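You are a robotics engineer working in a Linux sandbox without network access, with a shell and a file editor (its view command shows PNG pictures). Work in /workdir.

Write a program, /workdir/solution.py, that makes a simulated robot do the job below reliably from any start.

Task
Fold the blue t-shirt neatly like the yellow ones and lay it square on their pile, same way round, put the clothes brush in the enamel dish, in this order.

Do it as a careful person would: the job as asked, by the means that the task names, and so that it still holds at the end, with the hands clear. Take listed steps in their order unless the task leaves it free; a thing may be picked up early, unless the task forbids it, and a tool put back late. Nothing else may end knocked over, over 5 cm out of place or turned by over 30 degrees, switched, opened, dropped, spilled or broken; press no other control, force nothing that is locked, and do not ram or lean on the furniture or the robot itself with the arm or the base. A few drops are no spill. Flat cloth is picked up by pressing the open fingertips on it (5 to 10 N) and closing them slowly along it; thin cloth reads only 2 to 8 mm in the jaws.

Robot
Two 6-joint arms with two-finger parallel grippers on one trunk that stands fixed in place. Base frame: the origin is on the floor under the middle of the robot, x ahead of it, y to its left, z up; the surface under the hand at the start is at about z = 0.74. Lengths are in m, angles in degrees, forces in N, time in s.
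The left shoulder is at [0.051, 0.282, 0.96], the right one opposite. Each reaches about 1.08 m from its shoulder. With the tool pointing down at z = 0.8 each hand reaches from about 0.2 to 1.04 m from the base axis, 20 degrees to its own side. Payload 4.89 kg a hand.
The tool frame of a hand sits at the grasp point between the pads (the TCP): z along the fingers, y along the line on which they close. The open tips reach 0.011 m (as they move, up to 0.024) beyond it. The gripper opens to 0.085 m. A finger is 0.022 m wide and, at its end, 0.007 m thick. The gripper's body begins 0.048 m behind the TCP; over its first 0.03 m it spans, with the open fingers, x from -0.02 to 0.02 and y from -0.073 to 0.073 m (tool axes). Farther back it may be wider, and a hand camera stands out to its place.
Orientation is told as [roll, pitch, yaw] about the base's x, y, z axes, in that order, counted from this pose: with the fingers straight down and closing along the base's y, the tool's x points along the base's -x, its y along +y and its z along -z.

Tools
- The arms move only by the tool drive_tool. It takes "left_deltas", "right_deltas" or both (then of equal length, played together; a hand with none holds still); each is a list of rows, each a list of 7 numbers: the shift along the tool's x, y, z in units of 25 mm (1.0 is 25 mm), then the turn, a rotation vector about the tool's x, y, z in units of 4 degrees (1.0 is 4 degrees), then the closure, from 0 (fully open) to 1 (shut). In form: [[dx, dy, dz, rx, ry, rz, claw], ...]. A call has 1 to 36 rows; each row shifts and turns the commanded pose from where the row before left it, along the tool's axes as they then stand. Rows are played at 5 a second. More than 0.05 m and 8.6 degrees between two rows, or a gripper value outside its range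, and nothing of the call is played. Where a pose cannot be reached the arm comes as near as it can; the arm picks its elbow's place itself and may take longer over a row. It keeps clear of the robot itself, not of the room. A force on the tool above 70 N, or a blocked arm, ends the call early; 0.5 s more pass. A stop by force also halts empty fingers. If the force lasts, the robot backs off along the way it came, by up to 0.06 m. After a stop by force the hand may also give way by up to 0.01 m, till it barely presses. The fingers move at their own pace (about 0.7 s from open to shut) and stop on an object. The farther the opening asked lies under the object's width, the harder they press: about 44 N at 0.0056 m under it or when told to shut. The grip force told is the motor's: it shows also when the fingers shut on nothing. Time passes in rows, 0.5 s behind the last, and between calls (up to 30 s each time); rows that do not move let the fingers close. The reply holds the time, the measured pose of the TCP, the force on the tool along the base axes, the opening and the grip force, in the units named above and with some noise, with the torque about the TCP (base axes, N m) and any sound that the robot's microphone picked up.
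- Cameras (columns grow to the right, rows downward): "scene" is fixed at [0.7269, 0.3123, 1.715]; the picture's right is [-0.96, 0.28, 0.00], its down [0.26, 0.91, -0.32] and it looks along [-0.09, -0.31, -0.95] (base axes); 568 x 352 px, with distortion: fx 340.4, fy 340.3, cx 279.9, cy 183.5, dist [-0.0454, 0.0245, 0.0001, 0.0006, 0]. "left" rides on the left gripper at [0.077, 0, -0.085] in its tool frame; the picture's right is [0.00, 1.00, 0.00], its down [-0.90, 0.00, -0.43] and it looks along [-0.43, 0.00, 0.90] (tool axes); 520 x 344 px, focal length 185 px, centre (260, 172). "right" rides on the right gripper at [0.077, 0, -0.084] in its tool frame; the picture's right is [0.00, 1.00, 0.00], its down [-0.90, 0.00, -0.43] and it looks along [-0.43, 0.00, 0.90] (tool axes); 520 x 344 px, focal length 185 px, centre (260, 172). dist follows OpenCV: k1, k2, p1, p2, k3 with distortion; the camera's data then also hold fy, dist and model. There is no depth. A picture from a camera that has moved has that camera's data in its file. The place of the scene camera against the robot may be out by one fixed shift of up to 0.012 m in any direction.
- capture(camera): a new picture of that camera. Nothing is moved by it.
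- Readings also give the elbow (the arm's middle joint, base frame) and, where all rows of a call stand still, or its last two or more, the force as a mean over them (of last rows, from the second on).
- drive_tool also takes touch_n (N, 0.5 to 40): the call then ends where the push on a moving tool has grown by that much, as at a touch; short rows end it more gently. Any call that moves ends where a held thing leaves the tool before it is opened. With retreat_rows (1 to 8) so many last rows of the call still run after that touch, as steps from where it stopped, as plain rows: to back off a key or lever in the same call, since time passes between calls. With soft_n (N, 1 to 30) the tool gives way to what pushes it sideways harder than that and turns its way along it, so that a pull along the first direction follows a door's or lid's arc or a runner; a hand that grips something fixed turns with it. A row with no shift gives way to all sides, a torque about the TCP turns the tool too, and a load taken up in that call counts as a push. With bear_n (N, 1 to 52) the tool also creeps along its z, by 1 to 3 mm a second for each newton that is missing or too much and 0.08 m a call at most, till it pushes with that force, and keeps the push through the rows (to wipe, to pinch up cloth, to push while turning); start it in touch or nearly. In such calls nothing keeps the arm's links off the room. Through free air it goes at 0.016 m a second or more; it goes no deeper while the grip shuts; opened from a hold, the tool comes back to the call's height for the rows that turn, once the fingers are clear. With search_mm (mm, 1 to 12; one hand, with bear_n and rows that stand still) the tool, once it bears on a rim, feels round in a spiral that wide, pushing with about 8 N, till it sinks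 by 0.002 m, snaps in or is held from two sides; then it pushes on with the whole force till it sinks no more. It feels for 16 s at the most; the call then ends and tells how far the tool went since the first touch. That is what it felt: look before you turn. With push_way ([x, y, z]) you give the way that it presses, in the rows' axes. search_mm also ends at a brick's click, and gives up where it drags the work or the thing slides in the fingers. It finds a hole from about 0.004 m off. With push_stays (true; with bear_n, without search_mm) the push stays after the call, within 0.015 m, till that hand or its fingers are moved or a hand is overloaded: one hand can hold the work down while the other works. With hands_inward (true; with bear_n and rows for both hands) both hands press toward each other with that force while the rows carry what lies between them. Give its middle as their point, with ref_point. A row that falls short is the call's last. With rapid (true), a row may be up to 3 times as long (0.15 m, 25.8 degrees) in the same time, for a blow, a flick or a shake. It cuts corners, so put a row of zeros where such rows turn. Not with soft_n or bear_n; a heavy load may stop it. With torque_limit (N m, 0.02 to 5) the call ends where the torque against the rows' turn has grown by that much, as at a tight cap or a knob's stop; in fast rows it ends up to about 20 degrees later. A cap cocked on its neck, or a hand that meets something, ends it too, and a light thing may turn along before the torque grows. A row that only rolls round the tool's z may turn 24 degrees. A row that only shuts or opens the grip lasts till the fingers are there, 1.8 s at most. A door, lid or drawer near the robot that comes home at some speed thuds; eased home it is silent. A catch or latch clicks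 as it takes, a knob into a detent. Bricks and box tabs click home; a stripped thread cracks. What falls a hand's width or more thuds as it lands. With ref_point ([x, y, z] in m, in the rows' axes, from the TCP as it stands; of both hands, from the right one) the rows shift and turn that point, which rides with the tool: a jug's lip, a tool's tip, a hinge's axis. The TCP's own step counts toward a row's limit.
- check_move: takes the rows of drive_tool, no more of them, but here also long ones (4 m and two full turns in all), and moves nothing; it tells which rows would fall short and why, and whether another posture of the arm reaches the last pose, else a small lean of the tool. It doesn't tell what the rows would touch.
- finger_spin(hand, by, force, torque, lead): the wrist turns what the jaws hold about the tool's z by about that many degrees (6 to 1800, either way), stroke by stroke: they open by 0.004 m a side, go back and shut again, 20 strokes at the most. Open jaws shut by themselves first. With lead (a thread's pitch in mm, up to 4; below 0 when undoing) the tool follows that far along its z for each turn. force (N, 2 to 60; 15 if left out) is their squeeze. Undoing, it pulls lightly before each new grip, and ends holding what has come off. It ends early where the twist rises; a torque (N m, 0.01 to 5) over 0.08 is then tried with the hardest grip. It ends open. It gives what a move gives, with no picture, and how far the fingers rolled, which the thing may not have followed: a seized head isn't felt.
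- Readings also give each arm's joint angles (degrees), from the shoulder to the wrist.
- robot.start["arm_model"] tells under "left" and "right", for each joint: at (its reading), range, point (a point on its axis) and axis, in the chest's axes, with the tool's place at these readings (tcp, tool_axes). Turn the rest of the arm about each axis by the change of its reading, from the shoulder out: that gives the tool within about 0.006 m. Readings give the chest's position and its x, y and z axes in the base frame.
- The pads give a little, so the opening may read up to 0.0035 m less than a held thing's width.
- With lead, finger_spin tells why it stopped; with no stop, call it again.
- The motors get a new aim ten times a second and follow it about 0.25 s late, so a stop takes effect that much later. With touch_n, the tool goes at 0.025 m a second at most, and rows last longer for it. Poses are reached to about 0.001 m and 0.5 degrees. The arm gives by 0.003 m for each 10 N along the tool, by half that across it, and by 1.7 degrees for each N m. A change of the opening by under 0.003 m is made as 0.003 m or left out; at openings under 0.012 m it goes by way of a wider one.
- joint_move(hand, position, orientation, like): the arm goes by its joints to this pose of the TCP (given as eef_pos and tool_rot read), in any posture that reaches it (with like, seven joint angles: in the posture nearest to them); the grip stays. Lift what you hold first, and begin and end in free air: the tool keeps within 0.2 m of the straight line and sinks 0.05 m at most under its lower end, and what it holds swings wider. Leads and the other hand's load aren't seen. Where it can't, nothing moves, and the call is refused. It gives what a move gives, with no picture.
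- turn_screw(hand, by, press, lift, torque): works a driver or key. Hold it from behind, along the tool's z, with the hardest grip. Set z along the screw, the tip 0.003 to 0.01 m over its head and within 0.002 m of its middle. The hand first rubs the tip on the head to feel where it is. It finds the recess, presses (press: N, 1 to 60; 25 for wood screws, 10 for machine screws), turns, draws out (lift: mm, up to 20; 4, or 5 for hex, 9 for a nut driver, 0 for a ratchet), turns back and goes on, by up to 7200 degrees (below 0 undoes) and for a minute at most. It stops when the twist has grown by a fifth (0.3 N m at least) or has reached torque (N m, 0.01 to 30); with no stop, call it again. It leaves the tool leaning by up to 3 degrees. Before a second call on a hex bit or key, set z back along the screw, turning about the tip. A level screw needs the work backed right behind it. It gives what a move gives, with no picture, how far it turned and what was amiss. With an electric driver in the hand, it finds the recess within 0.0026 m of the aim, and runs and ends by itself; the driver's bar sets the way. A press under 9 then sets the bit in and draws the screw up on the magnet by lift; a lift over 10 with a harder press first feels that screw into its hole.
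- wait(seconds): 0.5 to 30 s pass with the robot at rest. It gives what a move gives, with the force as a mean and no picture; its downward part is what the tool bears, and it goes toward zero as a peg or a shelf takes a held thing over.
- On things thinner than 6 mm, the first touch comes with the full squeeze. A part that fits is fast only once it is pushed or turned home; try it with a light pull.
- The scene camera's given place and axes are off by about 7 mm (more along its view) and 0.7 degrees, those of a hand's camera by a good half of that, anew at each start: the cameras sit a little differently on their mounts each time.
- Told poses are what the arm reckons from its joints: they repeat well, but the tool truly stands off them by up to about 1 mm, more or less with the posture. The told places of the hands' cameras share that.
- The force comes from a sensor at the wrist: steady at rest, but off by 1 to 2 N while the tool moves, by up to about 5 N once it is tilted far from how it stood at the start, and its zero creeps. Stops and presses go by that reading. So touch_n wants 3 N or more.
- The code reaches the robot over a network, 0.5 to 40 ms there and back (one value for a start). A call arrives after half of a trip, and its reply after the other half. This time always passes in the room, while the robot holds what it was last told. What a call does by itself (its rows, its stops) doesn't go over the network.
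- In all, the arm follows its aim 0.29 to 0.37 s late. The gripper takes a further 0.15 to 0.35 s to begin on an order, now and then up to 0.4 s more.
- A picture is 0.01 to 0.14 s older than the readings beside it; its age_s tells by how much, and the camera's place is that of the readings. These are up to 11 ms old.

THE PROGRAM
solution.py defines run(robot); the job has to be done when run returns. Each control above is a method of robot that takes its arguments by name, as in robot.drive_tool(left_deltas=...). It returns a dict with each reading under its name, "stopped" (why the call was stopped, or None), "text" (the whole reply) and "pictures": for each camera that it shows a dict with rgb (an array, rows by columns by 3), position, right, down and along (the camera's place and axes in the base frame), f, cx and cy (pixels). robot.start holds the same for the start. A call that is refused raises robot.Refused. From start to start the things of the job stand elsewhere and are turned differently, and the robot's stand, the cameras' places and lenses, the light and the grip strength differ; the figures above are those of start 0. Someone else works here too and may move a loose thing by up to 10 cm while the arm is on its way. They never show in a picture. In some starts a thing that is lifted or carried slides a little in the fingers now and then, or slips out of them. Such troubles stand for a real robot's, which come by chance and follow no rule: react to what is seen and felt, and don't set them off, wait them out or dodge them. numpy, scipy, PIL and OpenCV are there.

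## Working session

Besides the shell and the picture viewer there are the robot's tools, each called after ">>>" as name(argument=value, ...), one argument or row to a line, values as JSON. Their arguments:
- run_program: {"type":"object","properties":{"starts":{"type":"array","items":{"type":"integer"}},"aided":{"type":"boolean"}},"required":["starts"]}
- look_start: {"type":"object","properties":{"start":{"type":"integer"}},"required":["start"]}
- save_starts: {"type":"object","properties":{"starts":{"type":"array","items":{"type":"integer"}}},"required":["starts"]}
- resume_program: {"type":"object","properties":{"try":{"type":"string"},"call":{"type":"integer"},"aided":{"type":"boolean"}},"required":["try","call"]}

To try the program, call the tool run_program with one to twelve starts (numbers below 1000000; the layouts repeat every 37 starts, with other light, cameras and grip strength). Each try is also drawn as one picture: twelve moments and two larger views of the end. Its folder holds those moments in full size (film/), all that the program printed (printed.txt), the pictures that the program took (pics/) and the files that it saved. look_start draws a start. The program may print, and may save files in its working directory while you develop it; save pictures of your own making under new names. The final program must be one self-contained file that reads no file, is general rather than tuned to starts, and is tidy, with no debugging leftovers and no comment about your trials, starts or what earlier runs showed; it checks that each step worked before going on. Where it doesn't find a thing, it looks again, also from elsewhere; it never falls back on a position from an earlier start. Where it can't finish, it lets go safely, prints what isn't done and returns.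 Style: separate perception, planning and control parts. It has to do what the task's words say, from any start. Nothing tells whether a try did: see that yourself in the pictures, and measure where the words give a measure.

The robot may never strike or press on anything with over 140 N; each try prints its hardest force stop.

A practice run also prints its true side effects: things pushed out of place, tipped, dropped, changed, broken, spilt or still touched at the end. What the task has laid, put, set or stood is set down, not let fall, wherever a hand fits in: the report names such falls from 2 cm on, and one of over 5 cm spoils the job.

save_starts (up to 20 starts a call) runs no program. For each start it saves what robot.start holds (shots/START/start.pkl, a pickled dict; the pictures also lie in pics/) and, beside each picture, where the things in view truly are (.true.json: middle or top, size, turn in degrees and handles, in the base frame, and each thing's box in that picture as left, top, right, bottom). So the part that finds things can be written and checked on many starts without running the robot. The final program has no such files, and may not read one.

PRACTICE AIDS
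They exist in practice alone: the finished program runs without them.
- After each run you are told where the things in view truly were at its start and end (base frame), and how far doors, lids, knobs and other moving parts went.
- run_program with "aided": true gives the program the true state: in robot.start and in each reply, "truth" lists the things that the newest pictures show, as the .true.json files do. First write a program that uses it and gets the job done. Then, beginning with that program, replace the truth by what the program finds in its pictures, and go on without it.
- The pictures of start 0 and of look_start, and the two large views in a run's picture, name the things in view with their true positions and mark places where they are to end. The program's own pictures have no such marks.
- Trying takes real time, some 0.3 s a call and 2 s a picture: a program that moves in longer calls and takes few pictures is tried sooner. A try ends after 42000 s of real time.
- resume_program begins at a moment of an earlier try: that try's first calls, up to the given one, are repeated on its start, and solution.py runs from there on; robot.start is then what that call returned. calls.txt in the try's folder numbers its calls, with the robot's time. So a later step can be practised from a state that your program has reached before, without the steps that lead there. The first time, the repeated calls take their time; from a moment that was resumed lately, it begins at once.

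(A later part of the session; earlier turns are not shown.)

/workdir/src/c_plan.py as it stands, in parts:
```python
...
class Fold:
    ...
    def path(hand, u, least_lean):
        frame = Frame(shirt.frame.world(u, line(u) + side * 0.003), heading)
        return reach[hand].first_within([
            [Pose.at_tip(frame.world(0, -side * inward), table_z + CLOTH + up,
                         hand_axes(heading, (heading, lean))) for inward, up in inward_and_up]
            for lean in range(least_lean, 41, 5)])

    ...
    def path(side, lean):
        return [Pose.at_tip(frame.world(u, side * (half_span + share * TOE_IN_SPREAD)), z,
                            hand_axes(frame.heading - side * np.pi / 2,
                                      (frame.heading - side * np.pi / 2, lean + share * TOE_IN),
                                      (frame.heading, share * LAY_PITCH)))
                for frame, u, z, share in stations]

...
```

```bash
cd /workdir && cmp solution.py dev/final_v2.py && echo same && python3 -c "import ast;ast.parse(open('solution.py').read());print('parses')" && wc -l solution.py && ls runs/018_start1435/pics | tail -30 && tail -45 runs/018_start1435/calls.txt | cut -c1-200
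```

```text
same
parses
1157 solution.py
071_right.json
071_right.png
072_right.json
072_right.png
073_scene.json
073_scene.png
075_right.json
075_right.png
079_left.json
079_left.png
081_left.json
081_left.png
094_right.json
094_right.png
096_right.json
096_right.png
103_right.json
103_right.png
109_right.json
109_right.png
111_right.json
111_right.png
113_right.json
113_right.png
119_right.json
119_right.png
125_right.json
125_right.png
127_right.json
127_right.png
61 93.2 s capture
62 96.6 s drive_tool
63 97.9 s drive_tool
64 97.9 s capture
65 100.3 s drive_tool
66 100.3 s capture
67 102.2 s drive_tool
68 104.7 s drive_tool
69 106.5 s drive_tool
70 110.7 s drive_tool
71 113.3 s drive_tool
72 114.8 s drive_tool
73 116.3 s drive_tool
74 119.0 s drive_tool
75 123.5 s drive_tool
76 123.5 s capture
77 125.2 s drive_tool
78 125.2 s capture
79 127.2 s drive_tool
80 129.7 s drive_tool
81 131.6 s drive_tool
82 136.2 s drive_tool
83 136.3 s capture
84 139.1 s drive_tool
85 141.0 s drive_tool
86 142.3 s drive_tool
87 144.0 s drive_tool
88 144.1 s capture
89 145.3 s drive_tool
90 145.3 s capture
91 147.2 s drive_tool
92 147.2 s capture
93 149.2 s drive_tool
94 151.5 s drive_tool
95 153.4 s drive_tool
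96 155.1 s drive_tool
97 155.1 s capture
98 158.3 s drive_tool
99 160.0 s drive_tool
100 161.3 s drive_tool
101 162.6 s drive_tool
102 162.6 s capture
103 163.8 s drive_tool
104 163.8 s capture
105 167.1 s drive_tool
```

```bash
cd /workdir && python3 - <<'E'
from PIL import Image, ImageDraw
import glob,os
fs=[f for f in sorted(glob.glob('runs/018_start1435/pics/*_right.png')) if int(os.path.basename(f)[:3])>=90]
print(fs)
ims=[Image.open(f).convert('RGB') for f in fs]
w,h=ims[0].size
n=len(ims);c=3;r=(n+c-1)//c
M=Image.new('RGB',(w*c,h*r))
for i,(f,im) in enumerate(zip(fs,ims)):
    ImageDraw.Draw(im).text((5,5),os.path.basename(f),fill=(255,0,0))
    M.paste(im,((i%c)*w,(i//c)*h))
M.save('dev/m1435.png')
E
```

```text
['runs/018_start1435/pics/094_right.png', 'runs/018_start1435/pics/096_right.png', 'runs/018_start1435/pics/103_right.png', 'runs/018_start1435/pics/109_right.png', 'runs/018_start1435/pics/111_right.png', 'runs/018_start1435/pics/113_right.png', 'runs/018_start1435/pics/119_right.png', 'runs/018_start1435/pics/125_right.png', 'runs/018_start1435/pics/127_right.png']
```

View /workdir/dev/m1435.png

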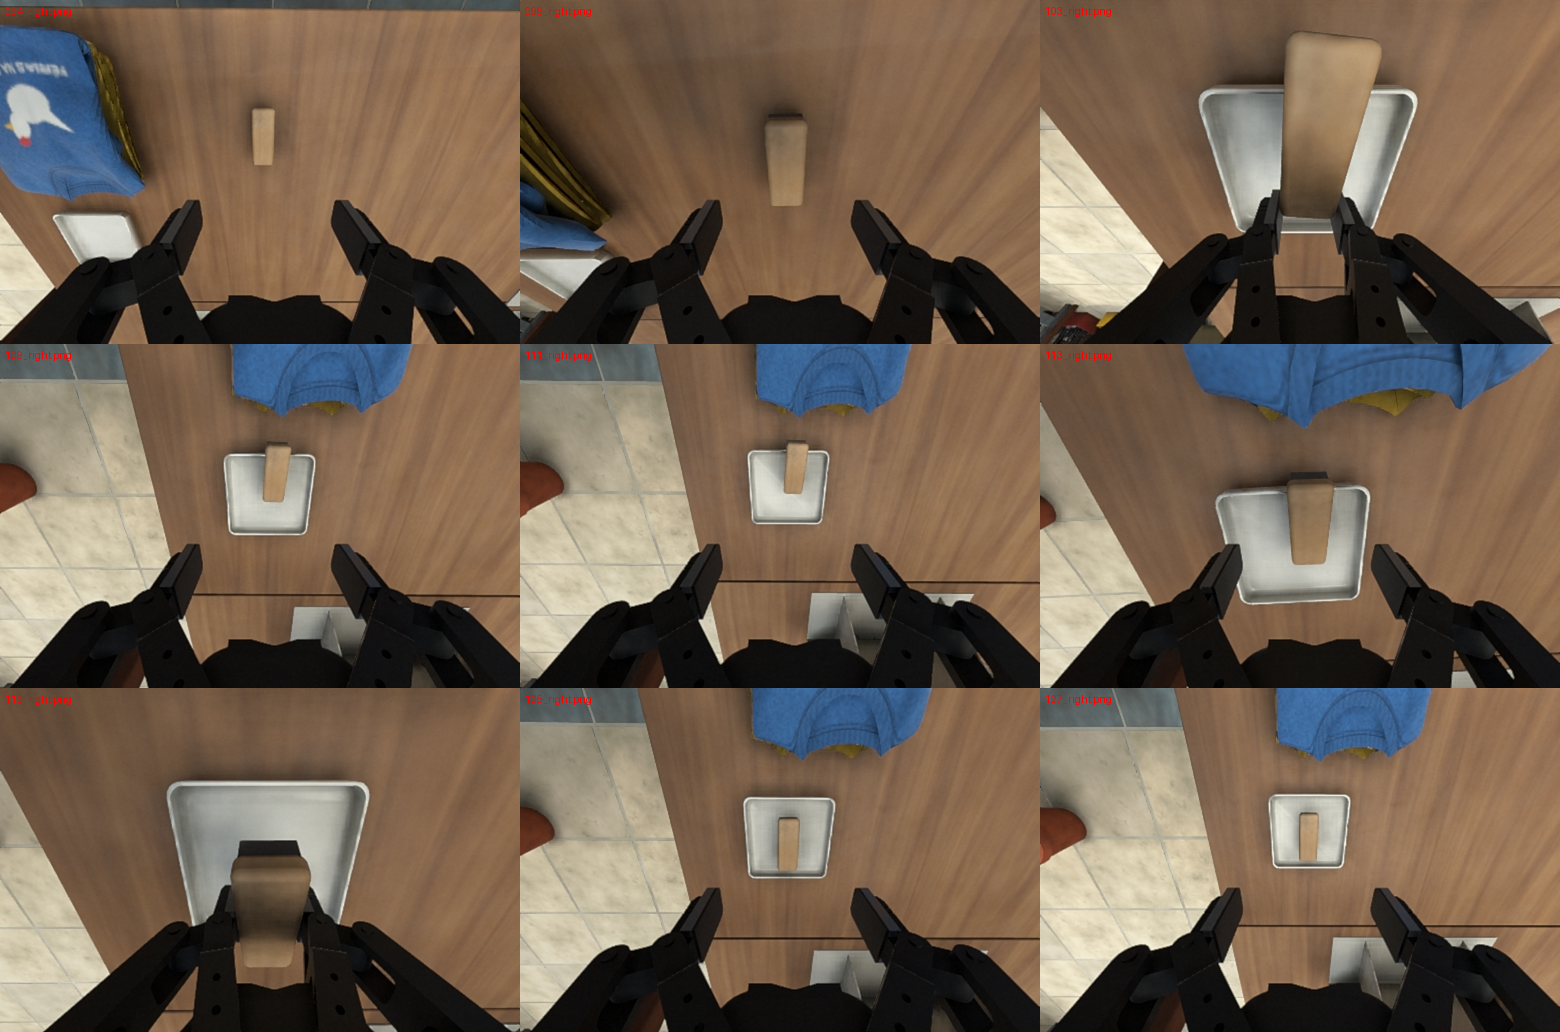

